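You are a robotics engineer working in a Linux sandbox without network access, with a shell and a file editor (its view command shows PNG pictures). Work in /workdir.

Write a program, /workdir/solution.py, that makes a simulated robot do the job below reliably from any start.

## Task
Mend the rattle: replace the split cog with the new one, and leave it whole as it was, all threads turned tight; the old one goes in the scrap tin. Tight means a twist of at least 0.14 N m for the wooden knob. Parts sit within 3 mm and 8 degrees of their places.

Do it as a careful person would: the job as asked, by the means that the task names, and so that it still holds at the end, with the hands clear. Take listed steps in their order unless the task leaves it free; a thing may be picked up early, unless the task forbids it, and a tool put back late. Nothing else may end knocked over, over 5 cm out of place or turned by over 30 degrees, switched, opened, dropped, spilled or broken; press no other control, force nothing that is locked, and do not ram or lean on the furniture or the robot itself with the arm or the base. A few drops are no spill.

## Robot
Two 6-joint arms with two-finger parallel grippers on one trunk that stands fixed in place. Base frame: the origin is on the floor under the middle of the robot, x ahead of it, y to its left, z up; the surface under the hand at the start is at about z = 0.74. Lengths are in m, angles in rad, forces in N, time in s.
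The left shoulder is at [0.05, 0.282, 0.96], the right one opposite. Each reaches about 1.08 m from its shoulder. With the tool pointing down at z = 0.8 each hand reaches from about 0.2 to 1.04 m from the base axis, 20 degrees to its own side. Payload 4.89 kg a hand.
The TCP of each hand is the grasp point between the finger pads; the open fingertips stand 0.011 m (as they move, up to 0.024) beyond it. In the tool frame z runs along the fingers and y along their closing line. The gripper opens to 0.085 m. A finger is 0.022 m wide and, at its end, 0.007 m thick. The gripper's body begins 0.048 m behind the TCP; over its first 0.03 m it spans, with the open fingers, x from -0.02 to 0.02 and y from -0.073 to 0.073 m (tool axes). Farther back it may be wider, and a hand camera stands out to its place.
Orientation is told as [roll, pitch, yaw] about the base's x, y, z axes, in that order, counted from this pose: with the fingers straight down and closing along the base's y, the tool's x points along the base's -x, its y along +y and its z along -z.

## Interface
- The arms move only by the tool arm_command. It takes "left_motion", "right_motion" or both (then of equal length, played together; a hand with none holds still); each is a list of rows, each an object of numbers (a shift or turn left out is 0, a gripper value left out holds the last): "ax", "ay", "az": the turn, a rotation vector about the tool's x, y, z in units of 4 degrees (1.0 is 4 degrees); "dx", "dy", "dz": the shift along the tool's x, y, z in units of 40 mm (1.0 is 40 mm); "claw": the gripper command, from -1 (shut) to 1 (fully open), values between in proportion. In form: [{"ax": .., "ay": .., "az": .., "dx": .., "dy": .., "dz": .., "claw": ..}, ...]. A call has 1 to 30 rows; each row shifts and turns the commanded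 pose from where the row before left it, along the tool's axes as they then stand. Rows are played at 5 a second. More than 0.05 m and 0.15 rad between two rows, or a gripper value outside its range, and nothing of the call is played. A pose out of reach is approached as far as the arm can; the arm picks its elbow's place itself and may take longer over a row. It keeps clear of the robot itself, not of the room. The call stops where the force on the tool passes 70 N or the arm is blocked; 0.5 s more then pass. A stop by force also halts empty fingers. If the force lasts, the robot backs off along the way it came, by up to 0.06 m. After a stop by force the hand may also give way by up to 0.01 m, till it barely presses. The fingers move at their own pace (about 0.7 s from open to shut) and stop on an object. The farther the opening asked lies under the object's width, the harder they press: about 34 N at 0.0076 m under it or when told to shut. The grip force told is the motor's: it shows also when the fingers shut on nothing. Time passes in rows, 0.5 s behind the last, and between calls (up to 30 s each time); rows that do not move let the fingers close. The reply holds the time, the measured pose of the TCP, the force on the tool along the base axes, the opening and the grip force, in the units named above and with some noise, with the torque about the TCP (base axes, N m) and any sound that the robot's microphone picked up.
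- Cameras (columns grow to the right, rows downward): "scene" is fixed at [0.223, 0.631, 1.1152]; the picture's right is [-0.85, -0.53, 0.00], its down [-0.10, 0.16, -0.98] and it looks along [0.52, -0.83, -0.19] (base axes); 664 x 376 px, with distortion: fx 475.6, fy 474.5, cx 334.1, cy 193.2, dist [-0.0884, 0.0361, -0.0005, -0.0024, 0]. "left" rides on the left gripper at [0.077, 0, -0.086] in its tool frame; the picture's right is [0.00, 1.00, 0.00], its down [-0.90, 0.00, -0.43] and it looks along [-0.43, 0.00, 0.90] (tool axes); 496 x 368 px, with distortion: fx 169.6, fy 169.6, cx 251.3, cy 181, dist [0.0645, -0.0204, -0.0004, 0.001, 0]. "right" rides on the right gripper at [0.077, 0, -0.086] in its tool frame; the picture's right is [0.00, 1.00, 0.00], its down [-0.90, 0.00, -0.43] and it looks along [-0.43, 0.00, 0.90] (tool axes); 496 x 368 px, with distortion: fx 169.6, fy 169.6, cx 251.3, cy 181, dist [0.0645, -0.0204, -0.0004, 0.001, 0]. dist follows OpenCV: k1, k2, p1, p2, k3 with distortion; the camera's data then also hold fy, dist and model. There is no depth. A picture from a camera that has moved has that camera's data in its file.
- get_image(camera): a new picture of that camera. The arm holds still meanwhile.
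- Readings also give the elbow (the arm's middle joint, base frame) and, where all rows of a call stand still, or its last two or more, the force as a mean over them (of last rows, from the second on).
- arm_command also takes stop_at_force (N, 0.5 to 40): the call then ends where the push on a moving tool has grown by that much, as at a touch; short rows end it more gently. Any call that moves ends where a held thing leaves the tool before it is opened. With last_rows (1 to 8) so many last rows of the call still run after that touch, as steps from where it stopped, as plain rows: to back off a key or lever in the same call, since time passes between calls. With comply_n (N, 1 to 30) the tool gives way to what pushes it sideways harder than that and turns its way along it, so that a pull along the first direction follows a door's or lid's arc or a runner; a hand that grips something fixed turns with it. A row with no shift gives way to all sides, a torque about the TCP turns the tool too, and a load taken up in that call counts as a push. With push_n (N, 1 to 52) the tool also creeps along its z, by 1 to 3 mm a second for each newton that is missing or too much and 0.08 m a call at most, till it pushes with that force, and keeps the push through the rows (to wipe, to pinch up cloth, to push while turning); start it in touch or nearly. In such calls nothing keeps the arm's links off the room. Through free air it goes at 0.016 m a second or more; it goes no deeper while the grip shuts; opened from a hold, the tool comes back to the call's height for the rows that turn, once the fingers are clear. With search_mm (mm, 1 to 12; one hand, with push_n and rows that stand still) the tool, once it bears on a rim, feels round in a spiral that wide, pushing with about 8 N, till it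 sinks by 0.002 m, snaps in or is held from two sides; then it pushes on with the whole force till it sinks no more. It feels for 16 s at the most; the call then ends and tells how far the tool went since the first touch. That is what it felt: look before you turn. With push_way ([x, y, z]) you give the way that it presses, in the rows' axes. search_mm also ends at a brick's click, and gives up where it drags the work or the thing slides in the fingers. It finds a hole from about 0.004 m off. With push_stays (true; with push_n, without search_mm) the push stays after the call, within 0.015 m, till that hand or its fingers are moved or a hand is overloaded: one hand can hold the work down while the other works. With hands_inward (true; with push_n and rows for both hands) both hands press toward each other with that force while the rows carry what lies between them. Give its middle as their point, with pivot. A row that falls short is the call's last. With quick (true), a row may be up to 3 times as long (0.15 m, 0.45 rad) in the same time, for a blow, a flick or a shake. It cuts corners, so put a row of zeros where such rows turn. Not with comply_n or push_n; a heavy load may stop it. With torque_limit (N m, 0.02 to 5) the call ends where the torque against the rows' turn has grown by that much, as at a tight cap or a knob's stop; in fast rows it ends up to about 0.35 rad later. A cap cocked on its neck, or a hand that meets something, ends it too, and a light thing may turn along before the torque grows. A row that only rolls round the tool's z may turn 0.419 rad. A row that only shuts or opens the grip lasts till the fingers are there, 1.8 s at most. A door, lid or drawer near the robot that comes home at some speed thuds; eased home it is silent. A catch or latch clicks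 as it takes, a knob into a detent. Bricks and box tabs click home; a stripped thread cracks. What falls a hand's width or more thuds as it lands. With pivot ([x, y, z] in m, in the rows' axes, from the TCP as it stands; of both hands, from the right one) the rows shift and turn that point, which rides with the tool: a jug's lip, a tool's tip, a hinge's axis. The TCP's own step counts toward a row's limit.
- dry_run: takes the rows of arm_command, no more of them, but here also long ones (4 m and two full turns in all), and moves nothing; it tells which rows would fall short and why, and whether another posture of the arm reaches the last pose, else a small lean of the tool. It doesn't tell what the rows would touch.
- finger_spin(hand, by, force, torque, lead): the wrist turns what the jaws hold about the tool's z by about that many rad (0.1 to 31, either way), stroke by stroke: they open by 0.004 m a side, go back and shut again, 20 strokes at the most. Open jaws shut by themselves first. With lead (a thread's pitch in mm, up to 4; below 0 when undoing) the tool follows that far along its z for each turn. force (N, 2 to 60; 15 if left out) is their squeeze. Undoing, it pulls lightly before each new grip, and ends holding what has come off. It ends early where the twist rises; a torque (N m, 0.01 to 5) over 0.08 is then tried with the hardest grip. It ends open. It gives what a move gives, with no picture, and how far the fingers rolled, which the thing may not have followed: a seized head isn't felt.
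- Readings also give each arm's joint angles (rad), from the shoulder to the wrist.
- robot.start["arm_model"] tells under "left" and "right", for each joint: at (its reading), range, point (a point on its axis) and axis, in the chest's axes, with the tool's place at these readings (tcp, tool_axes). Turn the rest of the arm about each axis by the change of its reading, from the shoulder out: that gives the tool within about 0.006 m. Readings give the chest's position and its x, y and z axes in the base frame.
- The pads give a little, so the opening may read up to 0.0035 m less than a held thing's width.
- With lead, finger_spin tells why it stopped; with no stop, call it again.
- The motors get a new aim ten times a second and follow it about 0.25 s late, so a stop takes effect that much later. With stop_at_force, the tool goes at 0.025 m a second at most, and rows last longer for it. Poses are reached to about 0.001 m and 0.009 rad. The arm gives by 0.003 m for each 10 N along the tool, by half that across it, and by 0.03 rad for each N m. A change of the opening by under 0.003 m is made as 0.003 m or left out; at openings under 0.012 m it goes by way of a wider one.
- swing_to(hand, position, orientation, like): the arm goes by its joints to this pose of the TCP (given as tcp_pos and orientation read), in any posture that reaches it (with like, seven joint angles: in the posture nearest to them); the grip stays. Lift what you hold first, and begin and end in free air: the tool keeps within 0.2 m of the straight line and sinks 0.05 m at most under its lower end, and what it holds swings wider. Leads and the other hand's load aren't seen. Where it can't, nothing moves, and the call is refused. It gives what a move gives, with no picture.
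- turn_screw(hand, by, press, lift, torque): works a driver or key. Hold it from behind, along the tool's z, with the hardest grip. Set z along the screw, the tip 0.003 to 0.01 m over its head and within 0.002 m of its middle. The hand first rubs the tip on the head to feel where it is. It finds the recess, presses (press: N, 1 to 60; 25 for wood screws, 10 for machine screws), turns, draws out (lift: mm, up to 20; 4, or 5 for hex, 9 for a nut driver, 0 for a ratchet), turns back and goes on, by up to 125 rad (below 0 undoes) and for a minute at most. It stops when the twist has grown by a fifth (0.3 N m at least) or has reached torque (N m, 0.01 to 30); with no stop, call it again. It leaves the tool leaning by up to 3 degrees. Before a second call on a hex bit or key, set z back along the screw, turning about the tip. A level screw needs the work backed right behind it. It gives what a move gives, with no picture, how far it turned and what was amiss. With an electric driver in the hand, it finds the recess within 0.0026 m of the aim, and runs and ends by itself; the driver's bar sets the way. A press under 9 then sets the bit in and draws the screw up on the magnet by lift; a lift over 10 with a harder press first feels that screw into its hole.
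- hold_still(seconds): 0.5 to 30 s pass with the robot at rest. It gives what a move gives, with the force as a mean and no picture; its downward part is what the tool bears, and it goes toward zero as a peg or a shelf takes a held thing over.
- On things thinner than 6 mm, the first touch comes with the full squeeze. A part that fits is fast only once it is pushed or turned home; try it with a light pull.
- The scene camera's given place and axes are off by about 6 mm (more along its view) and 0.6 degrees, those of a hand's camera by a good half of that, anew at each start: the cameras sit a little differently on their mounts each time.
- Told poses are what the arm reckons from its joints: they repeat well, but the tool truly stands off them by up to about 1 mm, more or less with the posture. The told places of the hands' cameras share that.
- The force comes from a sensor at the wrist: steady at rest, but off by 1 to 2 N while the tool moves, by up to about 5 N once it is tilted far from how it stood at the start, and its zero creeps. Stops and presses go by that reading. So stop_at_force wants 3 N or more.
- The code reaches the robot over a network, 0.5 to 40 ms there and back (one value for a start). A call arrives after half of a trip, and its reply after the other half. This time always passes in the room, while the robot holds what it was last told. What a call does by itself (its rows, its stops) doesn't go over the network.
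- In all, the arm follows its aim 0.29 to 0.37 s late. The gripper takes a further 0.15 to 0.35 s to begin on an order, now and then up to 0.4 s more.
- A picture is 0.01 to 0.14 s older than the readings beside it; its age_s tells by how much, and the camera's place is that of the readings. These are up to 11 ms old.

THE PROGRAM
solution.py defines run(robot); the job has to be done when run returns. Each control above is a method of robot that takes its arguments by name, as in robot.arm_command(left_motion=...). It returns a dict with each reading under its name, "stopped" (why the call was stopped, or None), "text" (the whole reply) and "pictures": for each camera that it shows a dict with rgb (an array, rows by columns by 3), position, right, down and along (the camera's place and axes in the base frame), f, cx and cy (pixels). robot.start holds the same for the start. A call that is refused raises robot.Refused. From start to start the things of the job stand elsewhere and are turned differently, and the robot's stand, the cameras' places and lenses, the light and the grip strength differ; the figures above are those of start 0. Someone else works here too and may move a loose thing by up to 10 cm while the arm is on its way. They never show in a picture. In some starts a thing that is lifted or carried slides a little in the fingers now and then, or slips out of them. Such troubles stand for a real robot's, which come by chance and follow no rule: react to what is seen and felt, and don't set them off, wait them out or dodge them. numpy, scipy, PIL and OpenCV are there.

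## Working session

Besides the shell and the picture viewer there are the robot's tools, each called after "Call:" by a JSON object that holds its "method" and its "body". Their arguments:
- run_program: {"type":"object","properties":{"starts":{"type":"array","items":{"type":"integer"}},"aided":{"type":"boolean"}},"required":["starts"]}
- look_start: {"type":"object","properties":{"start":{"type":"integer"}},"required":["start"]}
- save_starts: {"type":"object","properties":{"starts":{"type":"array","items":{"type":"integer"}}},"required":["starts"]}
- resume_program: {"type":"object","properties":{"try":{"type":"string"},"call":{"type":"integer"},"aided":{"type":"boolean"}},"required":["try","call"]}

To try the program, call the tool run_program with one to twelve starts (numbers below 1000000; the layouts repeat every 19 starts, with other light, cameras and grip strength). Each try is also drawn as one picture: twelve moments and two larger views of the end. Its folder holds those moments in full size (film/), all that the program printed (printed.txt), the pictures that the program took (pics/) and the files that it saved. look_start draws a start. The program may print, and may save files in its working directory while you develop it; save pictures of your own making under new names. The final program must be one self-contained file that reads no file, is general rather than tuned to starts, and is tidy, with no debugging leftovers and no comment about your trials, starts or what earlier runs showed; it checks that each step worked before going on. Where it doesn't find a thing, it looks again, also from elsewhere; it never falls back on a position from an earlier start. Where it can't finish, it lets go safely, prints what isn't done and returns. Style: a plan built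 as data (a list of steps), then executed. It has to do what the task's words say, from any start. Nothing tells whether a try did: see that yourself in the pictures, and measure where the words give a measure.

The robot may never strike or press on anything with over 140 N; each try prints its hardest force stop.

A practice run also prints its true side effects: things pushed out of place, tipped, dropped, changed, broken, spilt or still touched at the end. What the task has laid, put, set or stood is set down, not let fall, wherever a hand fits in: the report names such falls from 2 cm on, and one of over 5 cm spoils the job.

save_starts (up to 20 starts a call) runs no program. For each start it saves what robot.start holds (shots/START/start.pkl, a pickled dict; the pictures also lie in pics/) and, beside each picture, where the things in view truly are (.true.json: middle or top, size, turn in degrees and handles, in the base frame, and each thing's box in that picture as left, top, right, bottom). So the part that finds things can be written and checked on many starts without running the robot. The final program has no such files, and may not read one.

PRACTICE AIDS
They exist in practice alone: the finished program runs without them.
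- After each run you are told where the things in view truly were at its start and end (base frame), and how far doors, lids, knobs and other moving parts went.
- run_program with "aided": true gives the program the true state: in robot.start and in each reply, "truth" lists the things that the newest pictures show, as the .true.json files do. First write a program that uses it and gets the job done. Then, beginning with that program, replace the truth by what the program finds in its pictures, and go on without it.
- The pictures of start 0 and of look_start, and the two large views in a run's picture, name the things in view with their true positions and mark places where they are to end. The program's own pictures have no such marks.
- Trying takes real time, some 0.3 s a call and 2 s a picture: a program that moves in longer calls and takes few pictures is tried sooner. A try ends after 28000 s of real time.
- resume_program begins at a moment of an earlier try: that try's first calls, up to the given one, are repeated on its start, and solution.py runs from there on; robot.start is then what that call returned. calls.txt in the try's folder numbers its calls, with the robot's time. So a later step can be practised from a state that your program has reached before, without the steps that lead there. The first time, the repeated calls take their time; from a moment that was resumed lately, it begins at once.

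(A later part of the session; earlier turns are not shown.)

```bash
cd /workdir; cat src/60_bench.py src/90_plan.py; cat dev/p_log.py dev/mk.py
```

```text
# ---------------------------------------------------------------- the bench as the robot knows it

TABLE_HEIGHT = 0.74  # roughly; a touch on the rattle tells better
SURE = 0.4


class Bench:
    """Where everything lies. `stand` and `frame` have their origin on the spindle, at the table's height."""

    def __init__(self):
        self.table = TABLE_HEIGHT
        self.stand = self.frame = None
        self.places = {}
        self.overviews = []

    def set_rattle(self, cheek):
        spindle = cheek @ CHEEK.seat.inverse()
        self.stand = self.frame = upright(*spindle.p, spindle.yaw)
        self.table = spindle.p[2]
        self.places.update({part: self.seat_of(part) for part in (OLD_COG, CHEEK, COLLAR, KNOB)})

    def seat_of(self, part):
        return (self.frame if part is CHEEK else self.stand) @ part.seat

    def obstacles(self, but=None):
        found = [Obstacle(Pose((0.0, 0.0, self.table)), -2.0, 2.0, -2.0, 2.0, -0.1, -0.02)]
        if self.stand:
            found += [Obstacle(self.stand, *box) for box in STAND_BOXES]
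            found += [Obstacle(self.frame, *box) for box in FRAME_BOXES]
        return found + [box for thing, pose in self.places.items() if thing is not but
                        for box in obstacles_of(thing, pose)]

    def spot(self, thing, view, around, reach, foot):
        """The surest sighting of the thing that is no picture on the leaflet, as (sureness, pose)."""
        leaflet = obstacles_of(LEAFLET, self.places[LEAFLET]) if LEAFLET in self.places else []
        for sureness, pose in sightings(thing, view, around, reach, foot):
            line_of_sight = np.linspace(view.eye.p, pose.p, 60)
            if all(box.distance(line_of_sight) > 0 for box in leaflet):
                return sureness, pose
        return 0.0, None

    def free_places(self, part):
        """Poses on bare table, well clear of everything and of the table's edges, the handiest first."""
        plan = ground_plan(self.stand.p, 0.45)
        maps = [material_map(view, "table", plan, self.table) for view in self.overviews]
        bare = cv2.blur(np.max([wood for wood, _ in maps], 0).astype(np.float32), (49, 49),
                        borderType=cv2.BORDER_CONSTANT)
        spots = plan[::8, ::8][bare[::8, ::8] > 0.93] + self.table * UP
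        handy = self.stand.p + (-0.04, 0.1, 0.0)
        obstacles, points = self.obstacles(but=part)[1:], filled([part.solid], 0.015)
        for spot in sorted(spots, key=lambda spot: np.linalg.norm((spot - handy) * (2.0, 1.0, 0.0))):
            pose = Pose(spot)
            if clearance(points, [pose], obstacles) > 0.05:
                yield pose


PLAN = [
    ("move the idle hand out of the way", Job.make_room),
    ("find the rattle", Job.find_rattle),
    ("measure the rattle", Job.measure_rattle),
    ("find the scrap tin", Job.find, TIN),
    ("find the new cog", Job.find, NEW_COG),
    ("unscrew the knob", Job.unscrew, KNOB),
    ("set the knob aside", Job.set_aside, KNOB),
    ("set the collar aside", Job.set_aside, COLLAR),
    ("set the top cheek aside", Job.set_aside, CHEEK),
    ("put the split cog in the scrap tin", Job.scrap, OLD_COG),
    ("fit the new cog", Job.fit, NEW_COG),
    ("see how the frame stands", Job.measure_frame),
    ("fit the top cheek", Job.fit, CHEEK),
    ("fit the collar", Job.fit, COLLAR),
    ("set the knob on its thread", Job.fit, KNOB),
    ("turn the knob tight", Job.tighten, KNOB),
    ("take the hand away", Job.stand_back),
]


def run(robot):
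    job = Job(robot)
    for index, (title, step, *things) in enumerate(PLAN):
        try:
            step(job, *things)
        except (Trouble, robot.Refused) as trouble:
            print(f"Could not {title}: {trouble}.")
            print("Not done:", "; ".join(entry[0] for entry in PLAN[index:]))
            try:
                job.give_up()
            except (Trouble, robot.Refused) as further:
                print(f"Could not withdraw either: {further}.")
            return
    print("The rattle is mended.")


# ======== development only
import pickle, sys, traceback, time
LOG=[]; TR={}; STATE={'step':''}
NAME={KNOB:'wooden knob',COLLAR:'brass collar',CHEEK:'top cheek',NEW_COG:'cog',OLD_COG:'split cog',TIN:'scrap tin',LEAFLET:'leaflet'}
OUT=[]
def say(*a): OUT.append(' '.join(str(x) for x in a))
def mm(v): return np.round(np.array(v)*1000,1).tolist()
class Spy:
    def __init__(s,r): s.r=r; s.start=r.start; s.Refused=r.Refused; s.n=0; s.note(r.start)
    def note(s,rep):
        TR.update({t['name']:t for t in rep.get('truth',[]) if 'centre' in t})
        if 't' in rep: STATE['t']=rep['t']
    def __getattr__(s,name):
        f=getattr(s.r,name)
        def call(**k):
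            rep=f(**k); s.note(rep); s.n+=1; STATE['n']=s.n
            if name=='get_image': STATE['pic']=rep['pictures'][k['camera']]; STATE['seen']=[t['name'] for t in rep.get('truth',[])]
            elif name!='dry_run':
                ex=[l[:200] for l in rep['text'].split('\n') if not l.startswith(('left_','right_','chest','t:','left joints','right joints'))]
                ex=[('touch' if 'changed by as much' in l else l) for l in ex]
                if ex: say('    #%d'%s.n,name,{a:b for a,b in k.items() if 'motion' not in a},'p',rep['left_tcp_pos'],'F',rep['left_contact_force'],'w',rep['left_opening'],ex)
            return rep
        return call
_look=Hand.look
def look_logged(self):
    v=_look(self); j=STATE['job']
    LOG.append(dict(tag=STATE['step'],n=STATE['n'],side='left',pic=STATE['pic'],tool=(self.pose.p,self.pose.R),opening=self.opening,all=dict(TR),mount=(self.camera.mount.p,self.camera.mount.R),
        load=j.load and NAME[j.load],held=j.load and (j.held.p,j.held.R),places={NAME[t]:(p.p,p.R) for t,p in j.bench.places.items()},by=sys._getframe(2).f_code.co_name+'/'+sys._getframe(1).f_code.co_name))
    return v
Hand.look=look_logged
def true_foot(thing):
    t=TR.get(NAME[thing])
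    return None if t is None else np.array([*t['centre'][:2],t['foot_top_z'][0]])
def wrap_method(cls,name,after):
    f=getattr(cls,name)
    def g(self,*a,**k):
        before=dict(held=getattr(self,'held',None),places=dict(getattr(self,'bench',self).places)); r=f(self,*a,**k); after(self,r,before,*a); return r
    setattr(cls,name,g)
def a_still(j,r,b,thing,*a):
    p=j.bench.places.get(thing); t=true_foot(thing)
    say('   still',thing.name,r,'shift',mm(p.p-b['places'][thing].p),'' if t is None else ('err',mm(p.p-t)),'pic',len(LOG)-1)
def a_load(j,r,b,*a):
    t=true_foot(j.load); P=j.hand.pose@j.held
    say('   load',j.load.name,'slid',mm(j.held.p-b['held'].p),mm(turn_vector(j.held.R@b['held'].R.T)),'' if t is None else ('err',mm(P.p-t),'tilt',TR[NAME[j.load]]['tilt']),'pic',len(LOG)-1)
def a_spot(b,r,_,thing,*a): say('      spot',thing.name,round(r[0],2),r[1] and np.round(r[1].p,3))
def a_grasp(j,r,b,*a): y,l=yaw_and_lean(r); say('      grasp yaw',round(np.degrees(y)),'lean',round(np.degrees(np.linalg.norm(l))))
wrap_method(Job,'still_there',a_still); wrap_method(Job,'check_load',a_load); wrap_method(Bench,'spot',a_spot); wrap_method(Job,'grasp_for',a_grasp)
_init=Job.__init__
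def init_logged(self,robot): _init(self,robot); STATE['job']=self
Job.__init__=init_logged
def logged_step(title,step):
    def f(job,*things):
        STATE['step']=title; say('== %s  #%d t=%s'%(title,STATE.get('n',0),STATE.get('t'))); step(job,*things)
        if title.startswith('measure the r') or 'frame' in title: say('   stand',mm(job.bench.stand.p),round(np.degrees(job.bench.stand.yaw),2),'frame',round(np.degrees(job.bench.frame.yaw),2))
    return f
PLAN=[(t,logged_step(t,s),*x) for t,s,*x in PLAN]
_print=print
def print(*a): say('!!',*a); _print(*a)
_run=run
def run(robot):
    try: _run(Spy(robot))
    except Exception: say(traceback.format_exc()); _print('CRASH',traceback.format_exc()[-600:])
    say('end',STATE.get('n'),STATE.get('t'),'cpu',round(time.process_time()))
    pickle.dump(LOG,open('log.pkl','wb')); open('trace.txt','w').write('\n'.join(OUT)+'\n')
import sys,glob
# usage: mk.py pattern extra...   builds solution.py from the source parts plus dev parts
parts=sorted(glob.glob('/workdir/src/'+sys.argv[1]+'*.py'))+['/workdir/dev/'+f for f in sys.argv[2:]]
open('/workdir/solution.py','w').write(''.join(open(f).read() for f in parts).rstrip()+'\n')
```

```bash
cd /workdir; cat src/70_job.py
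```

```text
# ---------------------------------------------------------------- the job

ATTEMPTS = 5
PLAY = 0.017         # by so much the jaws are opened wider than a part
WRIST_RANGE = 2.3    # the tool's yaw stays within this, either way
LEANS = np.radians([0, 12, -12, 24, -24, 36, -36])
LOOKOUTS = [(0.62, 0.0), (0.78, 0.12), (0.48, -0.05), (0.6, 0.3), (0.6, -0.22), (0.48, 0.25), (0.76, 0.35)]
PITCH = 1.25         # of the knob's thread, in mm
TIGHT = 0.2          # N m


class Job:
    """The steps of the repair. `held` is the pose of the part `load` in the tool's frame."""

    def __init__(self, robot):
        self.robot = robot
        self.hand, self.idle_hand = Hand(robot, "left"), Hand(robot, "right")
        self.bench = Bench()
        self.load = self.held = None

    # ------------------------------------------------------------ moving

    def outline_points(self, opening):
        """Points all over the hand and what it holds."""
        points = hand_points(round(1000 * opening))
        return np.concatenate([points, self.held(filled([self.load.solid]))]) if self.load else points

    def route(self, goal, opening=None):
        """Up, across and down to the goal, no higher than it takes to clear everything."""
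        start, table = self.hand.aim, self.bench.table
        points = self.outline_points(max(self.hand.opening, opening or 0.0))
        obstacles = self.bench.obstacles() + [Obstacle(Pose(), -2.0, 2.0, -2.0, 2.0, 0.0, table + 0.028)]
        z = max(start.p[2], goal.p[2])
        while True:
            up, over = start.at_height(z), goal.at_height(z)
            if z > table + 0.33 or clearance(points, [up, *way_between(up, over, 0.02, 0.2)], obstacles) > 0.012:
                return [up, over, goal]
            z += 0.015

    def travel(self, goal, opening=None):
        up, over, _ = self.route(goal, opening)
        if up.p[2] > self.hand.aim.p[2] + 0.002:
            self.hand.move(up)
        self.hand.move(over, opening=opening)
        if over.p[2] > goal.p[2] + 0.002:
            self.hand.move(goal)

    def best_approach(self, goals, opening, obstacles, rise):
        """Of the (cost, tool pose) pairs, the best pose that is clear and in reach; None if there is none."""
        points, rated = self.outline_points(opening), []
        for cost, goal in goals:
            yaw, lean = yaw_and_lean(goal)
            if abs(yaw) < WRIST_RANGE:
                room = clearance(points, [goal.raised(z) for z in np.arange(0.0, 0.15, 0.025)], obstacles)
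                if room > 0:
                    rated.append((cost + 0.001 * abs(yaw) + 0.04 * np.linalg.norm(lean) - min(room, 0.015), goal))
        for _, goal in sorted(rated, key=lambda entry: entry[0])[:16]:
            if self.hand.reaches([*self.route(goal.raised(rise), opening), goal]):
                return goal
        return None

    # ------------------------------------------------------------ looking

    def look(self):
        view = self.hand.look()
        if self.load:
            view.hide(self.held(self.load.solid))
        return view

    def look_over(self, x, y, height):
        """A view from above this spot, leaning outward if the arm is too short for it. None if it still is."""
        for lean in (0.0, 0.25, 0.5):
            goal = tool_at(x, y, self.bench.table + height, np.clip(np.arctan2(y - 0.42, x), -1.0, 1.0) * bool(lean))
            goal = goal @ Pose(R=turn((0.0, -lean, 0.0)))
            if self.hand.reaches(self.route(goal)):
                self.travel(goal)
                return self.look()
        return None

    def search(self, thing, near):
        """Looks from one place after another till the thing is found on the table."""
        self.bench.places.pop(thing, None)
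        for x, y in [(near[0] + 0.03, near[1])] + sorted(LOOKOUTS, key=lambda spot: flat_distance(spot, near)):
            view = self.look_over(x, y, 0.33)
            if view:
                sureness, pose = self.bench.spot(thing, view, (x, y), 0.4, self.bench.table)
                if sureness > SURE:
                    self.bench.places[thing] = pose
                    return
        raise Trouble(f"the {thing.name} is nowhere to be seen")

    def still_there(self, thing, tolerance):
        """Looks whether the thing lies where it is thought to, and notes where it does lie."""
        thought = self.bench.places[thing]
        view = self.look()
        if thought.p[2] > self.bench.table + 0.02:
            seen, support = refine(thing, [view], thought, (0.001, 0.001, 0.0, 0.0, 0.0, 0.0))
            if support > 0.35 and flat_distance(seen.p, thought.p) < tolerance:
                return True
            sureness = 0.0
        else:
            sureness, seen = self.bench.spot(thing, view, thought.p, 0.11, thought.p[2])
        if sureness < SURE:
            self.search(thing, thought.p)
            return False
        turned = wrap(seen.yaw - thought.yaw, thing.grip_period) if thing.period else 0.0
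        self.bench.places[thing] = seen if thing.period else Pose(seen.p, thought.R)
        return flat_distance(seen.p, thought.p) < tolerance and abs(turned) < 0.12

    def check_load(self):
        """Makes sure that the part is still held, and measures how it may have slid in the fingers."""
        part, view = self.load, self.hand.look()
        if abs(self.hand.opening - part.width) > 0.005:
            raise Slipped(f"the {part.name} is no longer between the pads")
        pose, axes = view.tool @ self.held, view.tool.R
        slides = lattice(0.008, 0.001)[:, [0, 2, 1]]
        slides = slides[np.linalg.norm(slides, axis=1) < 0.0085]
        start = axes.T @ (best_of(view, part.outline(view, pose), pose, slides @ axes.T)[0].p - pose.p)
        seen, support = refine(part, [view], pose, (0.0004, 0.0004, 0.001, 0.0, 0.01, 0.01), axes=axes,
                               start=[*start, 0.0, 0.0, 0.0])
        if support > 0.3:
            self.held = view.tool.inverse() @ seen

    # ------------------------------------------------------------ handling

    def grasp_for(self, part):
        pose = self.bench.places[part]
        grasps = [(0.0005 * bool(way), pose @ Pose((0.0, 0.0, part.grip_height + 0.003 * bool(lean)),
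                                                   about_z(way) @ turn((0.0, lean, 0.0)) @ TOOL_DOWN))
                  for way in np.arange(0.0, 6.28, part.grip_period) for lean in LEANS]
        grasp = self.best_approach(grasps, part.width + PLAY, self.bench.obstacles(but=part), 0.05)
        if grasp is None:
            raise Trouble(f"the hand cannot get at the {part.name}")
        return grasp

    def close_on(self, part):
        """Brings the fingers round the part where it lies now, and shuts them."""
        hand, opening = self.hand, part.width + PLAY
        for _ in range(2 * ATTEMPTS):
            grasp = self.grasp_for(part)
            self.travel(grasp.raised(0.05), opening)
            before = self.bench.places[part]
            if not self.still_there(part, 0.004):
                continue
            now = self.bench.places[part]
            turned = about_z(wrap(now.yaw - before.yaw, part.grip_period))
            grasp = Pose(now.p + turned @ (grasp.p - before.p), turned @ grasp.R)
            hand.move(grasp.raised(0.035))
            if hand.move(grasp, step=0.004, feel=4) and hand.pose.p[2] > grasp.p[2] + 0.003:
                continue
            hand.grip(0.0)
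            if abs(hand.opening - part.width) < 0.003:
                self.take_hold(part)
                return
            hand.grip(opening)
        raise Trouble(f"the fingers find no hold on the {part.name}")

    def take_hold(self, part):
        """Notes how the part sits in the fingers, which have centred it and turned it parallel to them."""
        tool, pose = self.hand.pose, self.bench.places.pop(part)
        closing = tool.R[:, 1]
        twist = wrap(np.arctan2(closing[1], closing[0]) - pose.yaw - QUARTER, part.grip_period) if part.period else 0.0
        pose = Pose(pose.p + closing * (closing @ (tool.p - pose.p)), about_z(twist) @ pose.R)
        self.load, self.held = part, tool.inverse() @ pose

    def lift(self):
        """Draws the held part straight up, and off the spindle if it is on it."""
        foot = (self.hand.aim @ self.held).p
        on_spindle = foot[2] > self.bench.table + 0.1
        rise = self.bench.table + SPINDLE_TIP + 0.012 - foot[2] if on_spindle else 0.015
        if self.hand.move(self.hand.aim.raised(max(rise, 0.015)), step=0.005, feel=20):
            raise Trouble(f"the {self.load.name} does not come free")

    def pick_up(self, part):
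        if self.load is not part:
            self.close_on(part)
            self.lift()

    def let_go(self):
        part, hand = self.load, self.hand
        pose = hand.pose @ self.held
        self.load = self.held = None
        self.bench.places[part] = pose
        hand.grip(part.width + 0.013)
        hand.move(hand.aim.raised(0.05), step=0.015)

    def put_down(self, goal, foot):
        """Lowers the held part from above the goal till it stands, and lets go. Tells whether it did."""
        part, hand = self.load, self.hand
        hand.move(goal.raised(0.03))
        touched = hand.move(goal.raised(-0.01), step=0.0025, feel=3)
        if not touched or hand.pose.p[2] > goal.p[2] + 0.008:
            hand.move(goal.raised(0.04), step=0.01)
            return False
        self.let_go()
        pose = self.bench.places[part]
        self.bench.places[part] = upright(*pose.p[:2], foot, pose.yaw)
        return True

    def park(self, part):
        """Sets the held part on a free spot of the table."""
        for _, place in zip(range(4 * ATTEMPTS), self.bench.free_places(part)):
            ways = np.arange(0.0, 6.28, np.pi if part is CHEEK else np.pi / 8)
            goals = [(0.0, place @ Pose(R=about_z(way)) @ self.held.inverse()) for way in ways]
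            goal = self.best_approach(goals, part.width + PLAY, self.bench.obstacles(), 0.05)
            if goal:
                self.travel(goal.raised(0.05))
                if self.put_down(goal, self.bench.table):
                    return
        raise Trouble(f"there is no room to set the {part.name} down")

    def with_recovery(self, part, action):
        """Runs the action till it tells that it has worked, finding the part again whenever it slips."""
        for _ in range(ATTEMPTS):
            try:
                if action(part):
                    return
            except Slipped as slip:
                print(f"{slip}; looking for the {part.name}")
                self.load = self.held = None
                self.hand.grip(FULLY_OPEN)
                self.search(part, self.hand.pose.p)
        raise Trouble(f"the {part.name} would not go where it should")

    # ------------------------------------------------------------ steps

    def make_room(self):
        self.idle_hand.move(tool_at(0.35, -0.5, TABLE_HEIGHT + 0.36))

    def find_rattle(self):
        bench, best = self.bench, (0.0, None)
        for x, y in LOOKOUTS:
            view = self.look_over(x, y, 0.38)
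            if view:
                bench.overviews.append(view)
                sureness, cheek = bench.spot(CHEEK, view, (x, y), 0.4, bench.table + CHEEK.seat.p[2])
                if sureness > best[0]:
                    best = (sureness, knob_end_first(view, cheek))
            if len(bench.overviews) > 1 and best[0] > 0.5:
                break
        if best[0] < SURE:
            raise Trouble("the rattle is nowhere to be seen")
        bench.set_rattle(best[1] @ Pose(R=CHEEK.seat.R))

    def measure_rattle(self):
        """Measures the rattle's place and the camera's mount together, from close views and one touch."""
        bench, hand = self.bench, self.hand
        cheek = bench.places[CHEEK]
        x, y, _ = cheek.p
        views = []
        for ahead, height, yaw in ((0.05, 0.32, 0.0), (0.04, 0.22, -QUARTER), (0.03, 0.22, 0.0), (0.04, 0.22, QUARTER)):
            self.travel(tool_at(x + ahead * np.cos(yaw), y + ahead * np.sin(yaw), bench.table + height, yaw))
            views.append(self.look())
        tips = 0.021
        top = cheek.p[2] + CHEEK.size[2] + finger_length(tips)
        self.travel(tool_at(x, y, top + 0.05), tips)
        hand.move(tool_at(x, y, top + 0.015))
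        if not hand.move(tool_at(x, y, top - 0.015), step=0.002, feel=3):
            raise Trouble("the fingers do not feel the rattle where it was seen")
        cheek = cheek.raised(hand.pose.p[2] - top)
        hand.move(tool_at(x, y, top + 0.05))
        cheek, support = calibrate(hand.camera, views, cheek)
        if support < 0.6:
            raise Trouble("the rattle does not look as it should")
        bench.set_rattle(cheek)
        bench.overviews.append(views[0])
        leaflet = find_leaflet(bench.overviews + views[1:], bench.stand)
        if leaflet:
            bench.places[LEAFLET] = leaflet

    def find(self, thing):
        bench = self.bench
        sureness, pose = max((bench.spot(thing, view, view.tool.p, 0.45, bench.table) for view in bench.overviews),
                             key=lambda sighting: sighting[0])
        if sureness > SURE:
            bench.places[thing] = pose
        else:
            self.search(thing, bench.stand.p - (0.15, 0.1, 0.0))

    def unscrew(self, knob):
        hand = self.hand
        grasp = self.grasp_for(knob).raised(-0.002)
        self.travel(grasp.raised(0.04), knob.width + PLAY)
        if hand.move(grasp, step=0.004, feel=4):
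            raise Trouble(f"the fingers do not get round the {knob.name}")
        for _ in range(2 * ATTEMPTS):
            hand.spin(-31.0, -PITCH)
            if "come off" in hand.text:
                self.bench.places[knob] = self.bench.places[knob].raised(hand.pose.p[2] - grasp.p[2])
                self.take_hold(knob)
                return
        raise Trouble(f"the {knob.name} does not come off")

    def set_aside(self, part):
        def attempt(part):
            if self.load:
                self.lift()
            elif self.bench.places[part].p[2] < self.bench.table + 0.005:
                return True
            self.pick_up(part)
            self.park(part)
            return True

        self.with_recovery(part, attempt)

    def scrap(self, part):
        def attempt(part):
            self.pick_up(part)
            for _ in range(ATTEMPTS):
                middle = self.bench.places[TIN].raised(TIN_FLOOR)
                goals = []
                for yaw in np.arange(-6, 7) * np.pi / 8:
                    for lean in LEANS:
                        tool = tool_at(0.0, 0.0, 0.0, yaw) @ Pose(R=turn((0.0, lean, 0.0)))
                        solid = (tool @ self.held)(part.solid)
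                        goals.append((0.0, tool.shifted(middle.p - (*solid.mean(0)[:2], solid[:, 2].min()))))
                goal = self.best_approach(goals, part.width + 0.013, self.bench.obstacles(), 0.1)
                if goal is None:
                    raise Trouble(f"the hand cannot get at the {TIN.name}")
                self.travel(goal.raised(0.1))
                if self.still_there(TIN, 0.008) and self.put_down(goal, middle.p[2]):
                    return True
            return False

        self.with_recovery(part, attempt)

    def measure_frame(self):
        bench = self.bench
        x, y, _ = bench.frame((0.06, 0.0, 0.0))
        self.travel(tool_at(x + 0.06, y, bench.table + 0.22))
        bench.frame, support = frame_seen(self.look(), bench.frame)
        if support < 0.4:
            raise Trouble("the open frame does not look as it should")

    def fit(self, part):
        def attempt(part):
            self.pick_up(part)
            return self.seat(part)

        self.with_recovery(part, attempt)

    def seat(self, part):
        hand, bench = self.hand, self.bench
        home = bench.seat_of(part)
        home = upright(*home.p[:2], bench.table + THREAD_START if part is KNOB else home.p[2], home.yaw)
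        rise = bench.table + SPINDLE_TIP + 0.012 - home.p[2]
        ways = [home @ Pose(R=about_z(way)) for way in np.arange(0.0, 6.28, part.period or np.pi / 8)]
        goals = [(0.0, way @ self.held.inverse()) for way in ways]
        goal = self.best_approach([(cost, goal.raised(rise)) for cost, goal in goals], part.width + 0.013,
                                  bench.obstacles(), 0.0)
        if goal is None:
            raise Trouble(f"the hand cannot bring the {part.name} to the spindle")
        home = goal.raised(-rise) @ self.held
        self.travel(goal)
        self.check_load()
        goal = home @ self.held.inverse()
        hand.move(goal.raised(rise))
        hand.move(goal.raised(-0.005), step=0.003, feel=5)
        gap = hand.pose.p[2] - goal.p[2]
        if gap > 0.003:
            hand.move(goal.raised(rise), step=0.005)
            return False
        if part is KNOB:
            bench.places[part] = hand.pose @ self.held
            self.load = self.held = None
            return True
        self.let_go()
        bench.places[part] = bench.seat_of(part)
        return self.still_there(part, 0.0025)

    def tighten(self, knob):
        hand = self.hand
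        for _ in range(2 * ATTEMPTS):
            hand.spin(31.0, PITCH, torque=TIGHT)
            if "torque asked for" in hand.text:
                self.bench.places[knob] = self.bench.seat_of(knob)
                hand.move(hand.aim.raised(0.05), step=0.015)
                return
        raise Trouble(f"the {knob.name} does not get tight")

    def stand_back(self):
        self.travel(tool_at(0.5, 0.3, self.bench.table + 0.33), FULLY_OPEN)

    def give_up(self):
        """Sets down whatever is held and takes the hand away."""
        if self.load:
            self.park(self.load)
        self.stand_back()
```

Call:
{"method": "run_program", "body": {"starts": [38,39,40,41,42,44,45,46,47,48], "aided": true}}

```text
start 38: the program ran to its end; ended at 452 s after 149 calls; force stops 0; side effects: none; picture: runs/014_start38/film.png
truly, at the start (base frame, m): rattle frame middle [0.7, 0.039, 0.864], turned -90.0 degrees; cog middle [0.663, -0.143, 0.753], turned 171.0 degrees; top cheek middle [0.7, 0.039, 0.884], turned -90.0 degrees; brass collar middle [0.7, 0.095, 0.893], turned -90.0 degrees; wooden knob middle [0.7, 0.095, 0.914], turned -90.0 degrees; split cog middle [0.7, 0.095, 0.864], turned -90.0 degrees; scrap tin top [0.68, -0.29, 0.744], turned -90.0 degrees; scrap tin middle [0.68, -0.29, 0.754], turned -90.0 degrees; rattle handle middle [0.7, 0.095, 0.831], turned -90.0 degrees
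truly, at the end (base frame, m): rattle frame middle [0.7, 0.039, 0.864], turned -90.0 degrees; rattle tongue middle [0.7, 0.017, 0.863], turned -90.0 degrees; cog middle [0.729, 0.266, 0.753], turned -179.0 degrees; top cheek middle [0.651, 0.385, 0.745], turned 0.0 degrees; brass collar middle [0.631, 0.285, 0.745], turned -89.0 degrees; wooden knob middle [0.65, 0.207, 0.753], turned -107.0 degrees; split cog middle [0.679, -0.29, 0.757], turned -22.0 degrees; scrap tin top [0.68, -0.29, 0.744], turned -90.0 degrees; rattle handle middle [0.7, 0.095, 0.831], turned -89.0 degrees
Could not fit the new cog: the new cog would not go where it should.
Not done: fit the new cog; see how the frame stands; fit the top cheek; fit the collar; set the knob on its thread; turn the knob tight; take the hand away

start 39: the program ran to its end; ended at 646 s after 161 calls; force stops 0; side effects: none; picture: runs/014_start39/film.png
truly, at the start (base frame, m): rattle frame middle [0.65, 0.089, 0.864], turned -90.0 degrees; cog middle [0.512, 0.034, 0.753], turned 63.0 degrees; top cheek middle [0.65, 0.089, 0.884], turned -90.0 degrees; brass collar middle [0.65, 0.145, 0.893], turned -90.0 degrees; wooden knob middle [0.65, 0.145, 0.914], turned -90.0 degrees; split cog middle [0.65, 0.145, 0.864], turned -90.0 degrees; scrap tin top [0.63, -0.24, 0.744], turned -90.0 degrees; rattle handle middle [0.65, 0.145, 0.831], turned -90.0 degrees; scrap tin middle [0.63, -0.24, 0.754], turned -90.0 degrees
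truly, at the end (base frame, m): rattle frame middle [0.65, 0.089, 0.864], turned -90.0 degrees; rattle tongue middle [0.65, 0.068, 0.863], turned -90.0 degrees; cog middle [0.65, 0.145, 0.864], turned 90.0 degrees; top cheek middle [0.65, 0.089, 0.884], turned -90.0 degrees; brass collar middle [0.65, 0.146, 0.893], turned -89.0 degrees; wooden knob middle [0.65, 0.145, 0.914], turned -92.0 degrees; split cog middle [0.63, -0.239, 0.757], turned 0.0 degrees; scrap tin top [0.63, -0.24, 0.744], turned -90.0 degrees; rattle handle middle [0.65, 0.145, 0.831], turned -91.0 degrees
The rattle is mended.

start 40: the program ran to its end; ended at 465 s after 143 calls; force stops 0; side effects: none; picture: runs/014_start40/film.png
truly, at the start (base frame, m): rattle frame middle [0.55, 0.089, 0.864], turned -90.0 degrees; cog middle [0.409, -0.033, 0.753], turned -3.0 degrees; top cheek middle [0.55, 0.089, 0.884], turned -90.0 degrees; brass collar middle [0.55, 0.145, 0.893], turned -90.0 degrees; wooden knob middle [0.55, 0.145, 0.914], turned -90.0 degrees; split cog middle [0.55, 0.145, 0.864], turned -90.0 degrees; scrap tin top [0.53, -0.24, 0.744], turned -90.0 degrees; rattle handle middle [0.55, 0.145, 0.831], turned -90.0 degrees; scrap tin middle [0.53, -0.24, 0.754], turned -90.0 degrees; leaflet middle [0.82, 0.132, 0.873], turned -86.0 degrees
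truly, at the end (base frame, m): rattle frame middle [0.55, 0.089, 0.864], turned -90.0 degrees; rattle tongue middle [0.55, 0.068, 0.863], turned -90.0 degrees; cog middle [0.58, 0.315, 0.753], turned 0.0 degrees; top cheek middle [0.501, 0.435, 0.745], turned 0.0 degrees; brass collar middle [0.48, 0.335, 0.745], turned -90.0 degrees; wooden knob middle [0.499, 0.255, 0.753], turned -109.0 degrees; split cog middle [0.533, -0.239, 0.757], turned 0.0 degrees; scrap tin top [0.53, -0.24, 0.744], turned -90.0 degrees; rattle handle middle [0.55, 0.145, 0.831], turned -89.0 degrees; leaflet middle [0.82, 0.132, 0.873], turned -86.0 degrees
Could not fit the new cog: the new cog would not go where it should.
Not done: fit the new cog; see how the frame stands; fit the top cheek; fit the collar; set the knob on its thread; turn the knob tight; take the hand away

start 41: the program ran to its end; ended at 448 s after 139 calls; force stops 0; side effects: none; picture: runs/014_start41/film.png
truly, at the start (base frame, m): rattle frame middle [0.6, 0.039, 0.864], turned -90.0 degrees; rattle tongue middle [0.6, 0.018, 0.863], turned -90.0 degrees; cog middle [0.524, -0.143, 0.753], turned -71.0 degrees; top cheek middle [0.6, 0.039, 0.884], turned -90.0 degrees; brass collar middle [0.6, 0.095, 0.893], turned -90.0 degrees; wooden knob middle [0.6, 0.095, 0.914], turned -90.0 degrees; split cog middle [0.6, 0.095, 0.864], turned -90.0 degrees; scrap tin top [0.58, -0.29, 0.744], turned -90.0 degrees; rattle handle middle [0.6, 0.095, 0.831], turned -90.0 degrees; scrap tin middle [0.58, -0.29, 0.754], turned -90.0 degrees
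truly, at the end (base frame, m): rattle frame middle [0.6, 0.039, 0.864], turned -90.0 degrees; rattle tongue middle [0.6, 0.017, 0.863], turned -90.0 degrees; cog middle [0.489, 0.284, 0.753], turned -90.0 degrees; top cheek middle [0.55, 0.385, 0.745], turned 0.0 degrees; brass collar middle [0.591, 0.285, 0.745], turned -90.0 degrees; wooden knob middle [0.548, 0.205, 0.753], turned -95.0 degrees; split cog middle [0.58, -0.291, 0.757], turned 0.0 degrees; scrap tin top [0.58, -0.29, 0.744], turned -90.0 degrees; rattle handle middle [0.6, 0.095, 0.831], turned -90.0 degrees
Could not fit the new cog: the new cog would not go where it should.
Not done: fit the new cog; see how the frame stands; fit the top cheek; fit the collar; set the knob on its thread; turn the knob tight; take the hand away

start 42: the program ran to its end; ended at 461 s after 141 calls; force stops 0; side effects: none; picture: runs/014_start42/film.png
truly, at the start (base frame, m): rattle frame middle [0.6, 0.089, 0.864], turned -90.0 degrees; rattle tongue middle [0.6, 0.068, 0.863], turned -90.0 degrees; cog middle [0.506, 0.028, 0.753], turned -16.0 degrees; top cheek middle [0.6, 0.089, 0.884], turned -90.0 degrees; brass collar middle [0.6, 0.145, 0.893], turned -90.0 degrees; wooden knob middle [0.6, 0.145, 0.914], turned -90.0 degrees; split cog middle [0.6, 0.145, 0.864], turned -90.0 degrees; scrap tin top [0.607, -0.112, 0.744], turned -19.0 degrees; scrap tin middle [0.607, -0.112, 0.754], turned -19.0 degrees; rattle handle middle [0.6, 0.145, 0.831], turned -90.0 degrees
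truly, at the end (base frame, m): rattle frame middle [0.6, 0.089, 0.864], turned -90.0 degrees; rattle tongue middle [0.6, 0.068, 0.863], turned -90.0 degrees; cog middle [0.63, 0.315, 0.753], turned 0.0 degrees; top cheek middle [0.55, 0.435, 0.745], turned 0.0 degrees; brass collar middle [0.53, 0.336, 0.745], turned -90.0 degrees; wooden knob middle [0.551, 0.255, 0.753], turned -109.0 degrees; split cog middle [0.607, -0.112, 0.757], turned 45.0 degrees; scrap tin top [0.607, -0.112, 0.744], turned -19.0 degrees; rattle handle middle [0.6, 0.145, 0.831], turned -89.0 degrees
Could not fit the new cog: the new cog would not go where it should.
Not done: fit the new cog; see how the frame stands; fit the top cheek; fit the collar; set the knob on its thread; turn the knob tight; take the hand away

start 44: the program ran to its end; ended at 642 s after 164 calls; force stops 0; side effects: none; picture: runs/014_start44/film.png
truly, at the start (base frame, m): rattle frame middle [0.6, 0.089, 0.864], turned -90.0 degrees; rattle tongue middle [0.6, 0.068, 0.863], turned -90.0 degrees; cog middle [0.674, -0.056, 0.753], turned 76.0 degrees; top cheek middle [0.6, 0.089, 0.884], turned -90.0 degrees; brass collar middle [0.6, 0.145, 0.893], turned -90.0 degrees; wooden knob middle [0.6, 0.145, 0.914], turned -90.0 degrees; split cog middle [0.6, 0.145, 0.864], turned -90.0 degrees; scrap tin top [0.53, -0.148, 0.744], turned 24.0 degrees; scrap tin middle [0.53, -0.148, 0.754], turned 24.0 degrees; rattle handle middle [0.6, 0.145, 0.831], turned -90.0 degrees; leaflet middle [0.875, 0.209, 0.873], turned -80.0 degrees
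truly, at the end (base frame, m): rattle frame middle [0.6, 0.089, 0.864], turned -90.0 degrees; rattle tongue middle [0.6, 0.068, 0.863], turned -90.0 degrees; cog middle [0.6, 0.145, 0.864], turned -90.0 degrees; top cheek middle [0.601, 0.089, 0.884], turned -90.0 degrees; brass collar middle [0.6, 0.145, 0.893], turned -91.0 degrees; wooden knob middle [0.6, 0.145, 0.914], turned -95.0 degrees; split cog middle [0.531, -0.147, 0.757], turned -45.0 degrees; scrap tin top [0.53, -0.148, 0.744], turned 24.0 degrees; rattle handle middle [0.6, 0.145, 0.831], turned -88.0 degrees
The rattle is mended.

start 45: the program ran to its end; ended at 659 s after 163 calls; force stops 0; side effects: none; picture: runs/014_start45/film.png
truly, at the start (base frame, m): rattle frame middle [0.6, 0.139, 0.864], turned -90.0 degrees; cog middle [0.711, -0.043, 0.753], turned -127.0 degrees; top cheek middle [0.6, 0.139, 0.884], turned -90.0 degrees; brass collar middle [0.6, 0.195, 0.893], turned -90.0 degrees; wooden knob middle [0.6, 0.195, 0.914], turned -90.0 degrees; split cog middle [0.6, 0.195, 0.864], turned -90.0 degrees; scrap tin top [0.58, -0.19, 0.744], turned -90.0 degrees; rattle handle middle [0.6, 0.195, 0.831], turned -90.0 degrees; scrap tin middle [0.58, -0.19, 0.754], turned -90.0 degrees
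truly, at the end (base frame, m): rattle frame middle [0.6, 0.139, 0.864], turned -90.0 degrees; cog middle [0.6, 0.195, 0.864], turned 179.0 degrees; top cheek middle [0.6, 0.139, 0.884], turned -90.0 degrees; brass collar middle [0.6, 0.195, 0.893], turned -90.0 degrees; wooden knob middle [0.6, 0.195, 0.914], turned -85.0 degrees; split cog middle [0.581, -0.191, 0.757], turned -22.0 degrees; scrap tin top [0.58, -0.19, 0.744], turned -90.0 degrees; rattle handle middle [0.6, 0.195, 0.831], turned -88.0 degrees
The rattle is mended.

start 46: the program ran to its end; ended at 456 s after 136 calls; force stops 0; side effects: none; picture: runs/014_start46/film.png
truly, at the start (base frame, m): rattle frame middle [0.6, 0.139, 0.864], turned -90.0 degrees; cog middle [0.632, -0.042, 0.753], turned 174.0 degrees; top cheek middle [0.6, 0.139, 0.884], turned -90.0 degrees; brass collar middle [0.6, 0.195, 0.893], turned -90.0 degrees; wooden knob middle [0.6, 0.195, 0.914], turned -90.0 degrees; split cog middle [0.6, 0.195, 0.864], turned -90.0 degrees; scrap tin top [0.502, -0.151, 0.744], turned -169.0 degrees; scrap tin middle [0.502, -0.151, 0.754], turned -169.0 degrees; rattle handle middle [0.6, 0.195, 0.831], turned -90.0 degrees
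truly, at the end (base frame, m): rattle frame middle [0.599, 0.139, 0.864], turned -90.0 degrees; rattle tongue middle [0.599, 0.118, 0.863], turned -90.0 degrees; cog middle [0.632, 0.365, 0.753], turned -180.0 degrees; top cheek middle [0.551, 0.486, 0.745], turned 0.0 degrees; brass collar middle [0.53, 0.385, 0.745], turned -90.0 degrees; wooden knob middle [0.55, 0.305, 0.753], turned -109.0 degrees; split cog middle [0.502, -0.151, 0.757], turned -67.0 degrees; scrap tin top [0.502, -0.151, 0.744], turned -170.0 degrees; rattle handle middle [0.6, 0.195, 0.831], turned -89.0 degrees; leaflet middle [0.828, 0.219, 0.873], turned -84.0 degrees
Could not fit the new cog: the new cog would not go where it should.
Not done: fit the new cog; see how the frame stands; fit the top cheek; fit the collar; set the knob on its thread; turn the knob tight; take the hand away

start 47: the program ran to its end; ended at 460 s after 145 calls; force stops 0; side effects: none; picture: runs/014_start47/film.png
truly, at the start (base frame, m): rattle frame middle [0.75, 0.139, 0.864], turned -90.0 degrees; cog middle [0.871, 0.173, 0.753], turned -36.0 degrees; top cheek middle [0.75, 0.139, 0.884], turned -90.0 degrees; brass collar middle [0.75, 0.195, 0.893], turned -90.0 degrees; wooden knob middle [0.75, 0.195, 0.914], turned -90.0 degrees; split cog middle [0.75, 0.195, 0.864], turned -90.0 degrees; scrap tin top [0.73, -0.19, 0.744], turned -90.0 degrees; rattle handle middle [0.75, 0.195, 0.831], turned -90.0 degrees; scrap tin middle [0.73, -0.19, 0.754], turned -90.0 degrees
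truly, at the end (base frame, m): rattle frame middle [0.75, 0.139, 0.864], turned -90.0 degrees; rattle tongue middle [0.75, 0.118, 0.863], turned -90.0 degrees; cog middle [0.78, 0.365, 0.753], turned -90.0 degrees; top cheek middle [0.7, 0.484, 0.745], turned 0.0 degrees; brass collar middle [0.68, 0.385, 0.745], turned -90.0 degrees; wooden knob middle [0.699, 0.305, 0.753], turned -105.0 degrees; split cog middle [0.731, -0.189, 0.757], turned 1.0 degrees; scrap tin top [0.73, -0.19, 0.744], turned -90.0 degrees; rattle handle middle [0.75, 0.195, 0.831], turned -89.0 degrees
Could not fit the new cog: the new cog would not go where it should.
Not done: fit the new cog; see how the frame stands; fit the top cheek; fit the collar; set the knob on its thread; turn the knob tight; take the hand away

start 48: the program ran to its end; ended at 458 s after 134 calls; force stops 0; side effects: none; picture: runs/014_start48/film.png
truly, at the start (base frame, m): rattle frame middle [0.65, 0.139, 0.864], turned -90.0 degrees; cog middle [0.571, -0.032, 0.753], turned 176.0 degrees; top cheek middle [0.65, 0.139, 0.884], turned -90.0 degrees; brass collar middle [0.65, 0.195, 0.893], turned -90.0 degrees; wooden knob middle [0.65, 0.195, 0.914], turned -90.0 degrees; split cog middle [0.65, 0.195, 0.864], turned -90.0 degrees; scrap tin top [0.63, -0.19, 0.744], turned -90.0 degrees; rattle handle middle [0.65, 0.195, 0.831], turned -90.0 degrees; scrap tin middle [0.63, -0.19, 0.754], turned -90.0 degrees
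truly, at the end (base frame, m): rattle frame middle [0.65, 0.139, 0.864], turned -90.0 degrees; rattle tongue middle [0.65, 0.117, 0.863], turned -90.0 degrees; cog middle [0.68, 0.365, 0.753], turned 180.0 degrees; top cheek middle [0.6, 0.485, 0.745], turned 0.0 degrees; brass collar middle [0.581, 0.386, 0.745], turned -90.0 degrees; wooden knob middle [0.601, 0.305, 0.753], turned -110.0 degrees; split cog middle [0.632, -0.191, 0.757], turned 0.0 degrees; scrap tin top [0.63, -0.19, 0.744], turned -90.0 degrees; rattle handle middle [0.65, 0.195, 0.831], turned -88.0 degrees
Could not fit the new cog: the new cog would not go where it should.
Not done: fit the new cog; see how the frame stands; fit the top cheek; fit the collar; set the knob on its thread; turn the knob tight; take the hand away
```

```bash
cd /workdir; for s in 38 40 41 42; do echo "#### $s"; sed -n '/== fit the new cog/,$p' runs/014_start$s/trace.txt; done
```

```text
#### 38
== fit the new cog  #91 t=356.7
      grasp yaw -9 lean 0
      spot new cog 0.97 [ 0.663 -0.143  0.74 ]
   still new cog True shift [3.0, 0.0, 0.0] ('err', [-0.4, 0.0, -0.3]) pic 10
   load new cog slid [-0.0, 0.1, -0.2] [0.0, 0.9, 2.4] ('err', [-0.2, 0.3, 0.1], 'tilt', 0) pic 11
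    #106 arm_command {'stop_at_force': 5} p [0.7006, 0.0951, 0.8968] F [-0.3, 0.4, 2.4] w 0.0496 ['touch']
   load new cog slid [0.0, -0.0, -0.0] [0.0, -0.8, 1.2] ('err', [0.3, 0.5, 0.2], 'tilt', 0) pic 12
    #114 arm_command {'stop_at_force': 5} p [0.7007, 0.095, 0.8966] F [0.5, 0.4, 1.0] w 0.0496 ['touch']
   load new cog slid [-0.8, -0.1, -5.5] [-0.0, 11.5, 0.7] ('err', [1.1, -0.4, -0.8], 'tilt', 0) pic 13
    #122 arm_command {'stop_at_force': 5} p [0.7, 0.095, 0.8967] F [0.1, 0.7, 1.3] w 0.0496 ['touch']
   load new cog slid [0.0, -0.0, -0.5] [-0.0, -3.2, -0.5] ('err', [1.5, 0.1, -0.5], 'tilt', 1) pic 14
    #130 arm_command {'stop_at_force': 5} p [0.7005, 0.0951, 0.8965] F [0.7, -0.1, 0.6] w 0.0496 ['touch']
   load new cog slid [0.1, 0.0, -0.2] [0.0, -3.3, 0.8] ('err', [0.9, 0.2, -0.6], 'tilt', 1) pic 15
    #138 arm_command {'stop_at_force': 5} p [0.7006, 0.0951, 0.8964] F [0.4, 0.2, 1.0] w 0.0496 ['touch']
!! Could not fit the new cog: the new cog would not go where it should.
!! Not done: fit the new cog; see how the frame stands; fit the top cheek; fit the collar; set the knob on its thread; turn the knob tight; take the hand away
    #145 arm_command {'stop_at_force': 3} p [0.7297, 0.2654, 0.7611] F [0.4, 0.3, -0.1] w 0.0496 ['touch']
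end 149 451.6 cpu 12
#### 40
== fit the new cog  #85 t=366.4
      grasp yaw -3 lean 0
      spot new cog 0.95 [ 0.409 -0.033  0.74 ]
   still new cog True shift [-0.1, 0.8, 0.0] ('err', [0.4, -0.1, 0.1]) pic 10
   load new cog slid [0.0, 0.3, 0.1] [0.0, -0.1, -1.2] ('err', [0.1, 0.4, 0.9], 'tilt', 0) pic 11
    #100 arm_command {'stop_at_force': 5} p [0.5516, 0.1448, 0.897] F [-0.6, 1.2, 1.0] w 0.0496 ['touch']
   load new cog slid [0.0, 0.1, 0.0] [0.0, 0.1, -1.3] ('err', [-0.1, 0.0, 0.5], 'tilt', 0) pic 12
    #108 arm_command {'stop_at_force': 5} p [0.5514, 0.1448, 0.8971] F [-0.5, 1.4, 0.7] w 0.0496 ['touch']
   load new cog slid [0.0, 0.0, -0.0] [0.0, -0.6, -1.0] ('err', [0.2, 0.3, 0.6], 'tilt', 0) pic 13
    #116 arm_command {'stop_at_force': 5} p [0.5509, 0.1444, 0.8969] F [-0.2, 0.8, 0.7] w 0.0496 ['touch']
   load new cog slid [0.0, 0.0, -0.0] [0.0, 0.3, -0.3] ('err', [-0.1, 0.5, 0.5], 'tilt', 0) pic 14
    #124 arm_command {'stop_at_force': 5} p [0.5515, 0.1446, 0.8972] F [0.0, 1.0, 2.1] w 0.0496 ['touch']
   load new cog slid [0.0, -0.0, 0.0] [0.0, 0.2, -0.2] ('err', [0.5, 0.2, 0.9], 'tilt', 0) pic 15
    #132 arm_command {'stop_at_force': 5} p [0.551, 0.1447, 0.8968] F [-0.6, 1.1, 0.5] w 0.0496 ['touch']
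!! Could not fit the new cog: the new cog would not go where it should.
!! Not done: fit the new cog; see how the frame stands; fit the top cheek; fit the collar; set the knob on its thread; turn the knob tight; take the hand away
    #139 arm_command {'stop_at_force': 3} p [0.5805, 0.3146, 0.765] F [-0.6, 1.2, 0.5] w 0.0496 ['touch']
end 143 465.3 cpu 11
#### 41
== fit the new cog  #86 t=358.1
      grasp yaw 19 lean 0
      spot new cog 0.93 [ 0.525 -0.142  0.74 ]
   still new cog True shift [0.0, 1.2, 0.0] ('err', [0.5, 0.6, -0.1]) pic 10
   load new cog slid [-0.0, 0.3, -0.4] [0.0, -0.1, -1.1] ('err', [0.4, 0.1, 0.5], 'tilt', 0) pic 11
    #100 arm_command {'stop_at_force': 5} p [0.6004, 0.0942, 0.8971] F [-0.5, 0.2, 1.3] w 0.0496 ['touch']
   load new cog slid [0.0, 0.1, -0.0] [0.0, -0.7, 0.2] ('err', [0.9, 0.6, 0.8], 'tilt', 0) pic 12
    #108 arm_command {'stop_at_force': 5} p [0.6001, 0.0946, 0.8968] F [0.3, 0.4, 1.5] w 0.0496 ['touch']
   load new cog slid [0.0, 0.0, -0.0] [0.0, -0.4, -0.3] ('err', [0.7, 0.8, 0.1], 'tilt', 0) pic 13
    #114 arm_command {'stop_at_force': 5} p [0.6004, 0.0946, 0.897] F [0.1, 1.0, 0.5] w 0.0496 ['touch']
   load new cog slid [0.0, 0.0, -0.0] [0.0, -0.2, -0.6] ('err', [0.5, 0.1, 0.3], 'tilt', 0) pic 14
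    #122 arm_command {'stop_at_force': 5} p [0.6004, 0.0942, 0.8968] F [0.8, 0.2, 1.9] w 0.0496 ['touch']
   load new cog slid [0.0, -0.0, -0.0] [0.0, 0.2, 0.3] ('err', [0.4, 0.3, 0.9], 'tilt', 1) pic 15
    #128 arm_command {'stop_at_force': 5} p [0.6003, 0.0942, 0.8967] F [0.6, -0.1, 1.1] w 0.0496 ['touch']
!! Could not fit the new cog: the new cog would not go where it should.
!! Not done: fit the new cog; see how the frame stands; fit the top cheek; fit the collar; set the knob on its thread; turn the knob tight; take the hand away
    #135 arm_command {'stop_at_force': 3} p [0.4893, 0.2844, 0.7646] F [-0.2, -0.7, -0.2] w 0.0496 ['touch']
end 139 447.9 cpu 12
#### 42
== fit the new cog  #85 t=365.2
      grasp yaw -16 lean 0
      spot new cog 0.89 [0.506 0.028 0.74 ]
   still new cog True shift [0.1, 0.9, 0.0] ('err', [0.1, -0.2, -0.4]) pic 10
   load new cog slid [-0.1, 0.1, -0.8] [0.0, 1.4, -0.6] ('err', [-0.0, -0.3, 0.1], 'tilt', 0) pic 11
    #101 arm_command {'stop_at_force': 5} p [0.6002, 0.1446, 0.8965] F [-0.3, 0.1, 1.4] w 0.0497 ['touch']
   load new cog slid [-0.0, 0.0, -0.1] [0.0, -0.1, -0.7] ('err', [-0.4, -0.1, 0.8], 'tilt', 0) pic 12
    #109 arm_command {'stop_at_force': 5} p [0.6002, 0.1447, 0.8965] F [0.2, -0.3, 1.9] w 0.0497 ['touch']
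   load new cog slid [0.0, 0.0, 0.1] [0.0, 0.4, 0.6] ('err', [-0.5, -0.1, -0.1], 'tilt', 0) pic 13
    #117 arm_command {'stop_at_force': 5} p [0.6004, 0.1447, 0.8966] F [-0.5, -0.3, 2.0] w 0.0497 ['touch']
   load new cog slid [-0.0, -0.0, -0.1] [0.0, 0.0, -0.3] ('err', [0.5, 0.4, 0.2], 'tilt', 0) pic 14
    #125 arm_command {'stop_at_force': 5} p [0.6004, 0.1447, 0.8964] F [0.0, -0.9, 1.9] w 0.0497 ['touch']
   load new cog slid [-0.0, 0.0, 0.0] [0.0, 0.5, 0.1] ('err', [-0.3, -0.1, 0.0], 'tilt', 0) pic 15
    #131 arm_command {'stop_at_force': 5} p [0.6003, 0.1447, 0.8966] F [0.5, -0.3, 1.7] w 0.0497 ['touch']
!! Could not fit the new cog: the new cog would not go where it should.
!! Not done: fit the new cog; see how the frame stands; fit the top cheek; fit the collar; set the knob on its thread; turn the knob tight; take the hand away
    #137 arm_command {'stop_at_force': 3} p [0.6303, 0.3144, 0.765] F [0.3, -0.3, 1.4] w 0.0497 ['touch']
end 141 460.6 cpu 11
```

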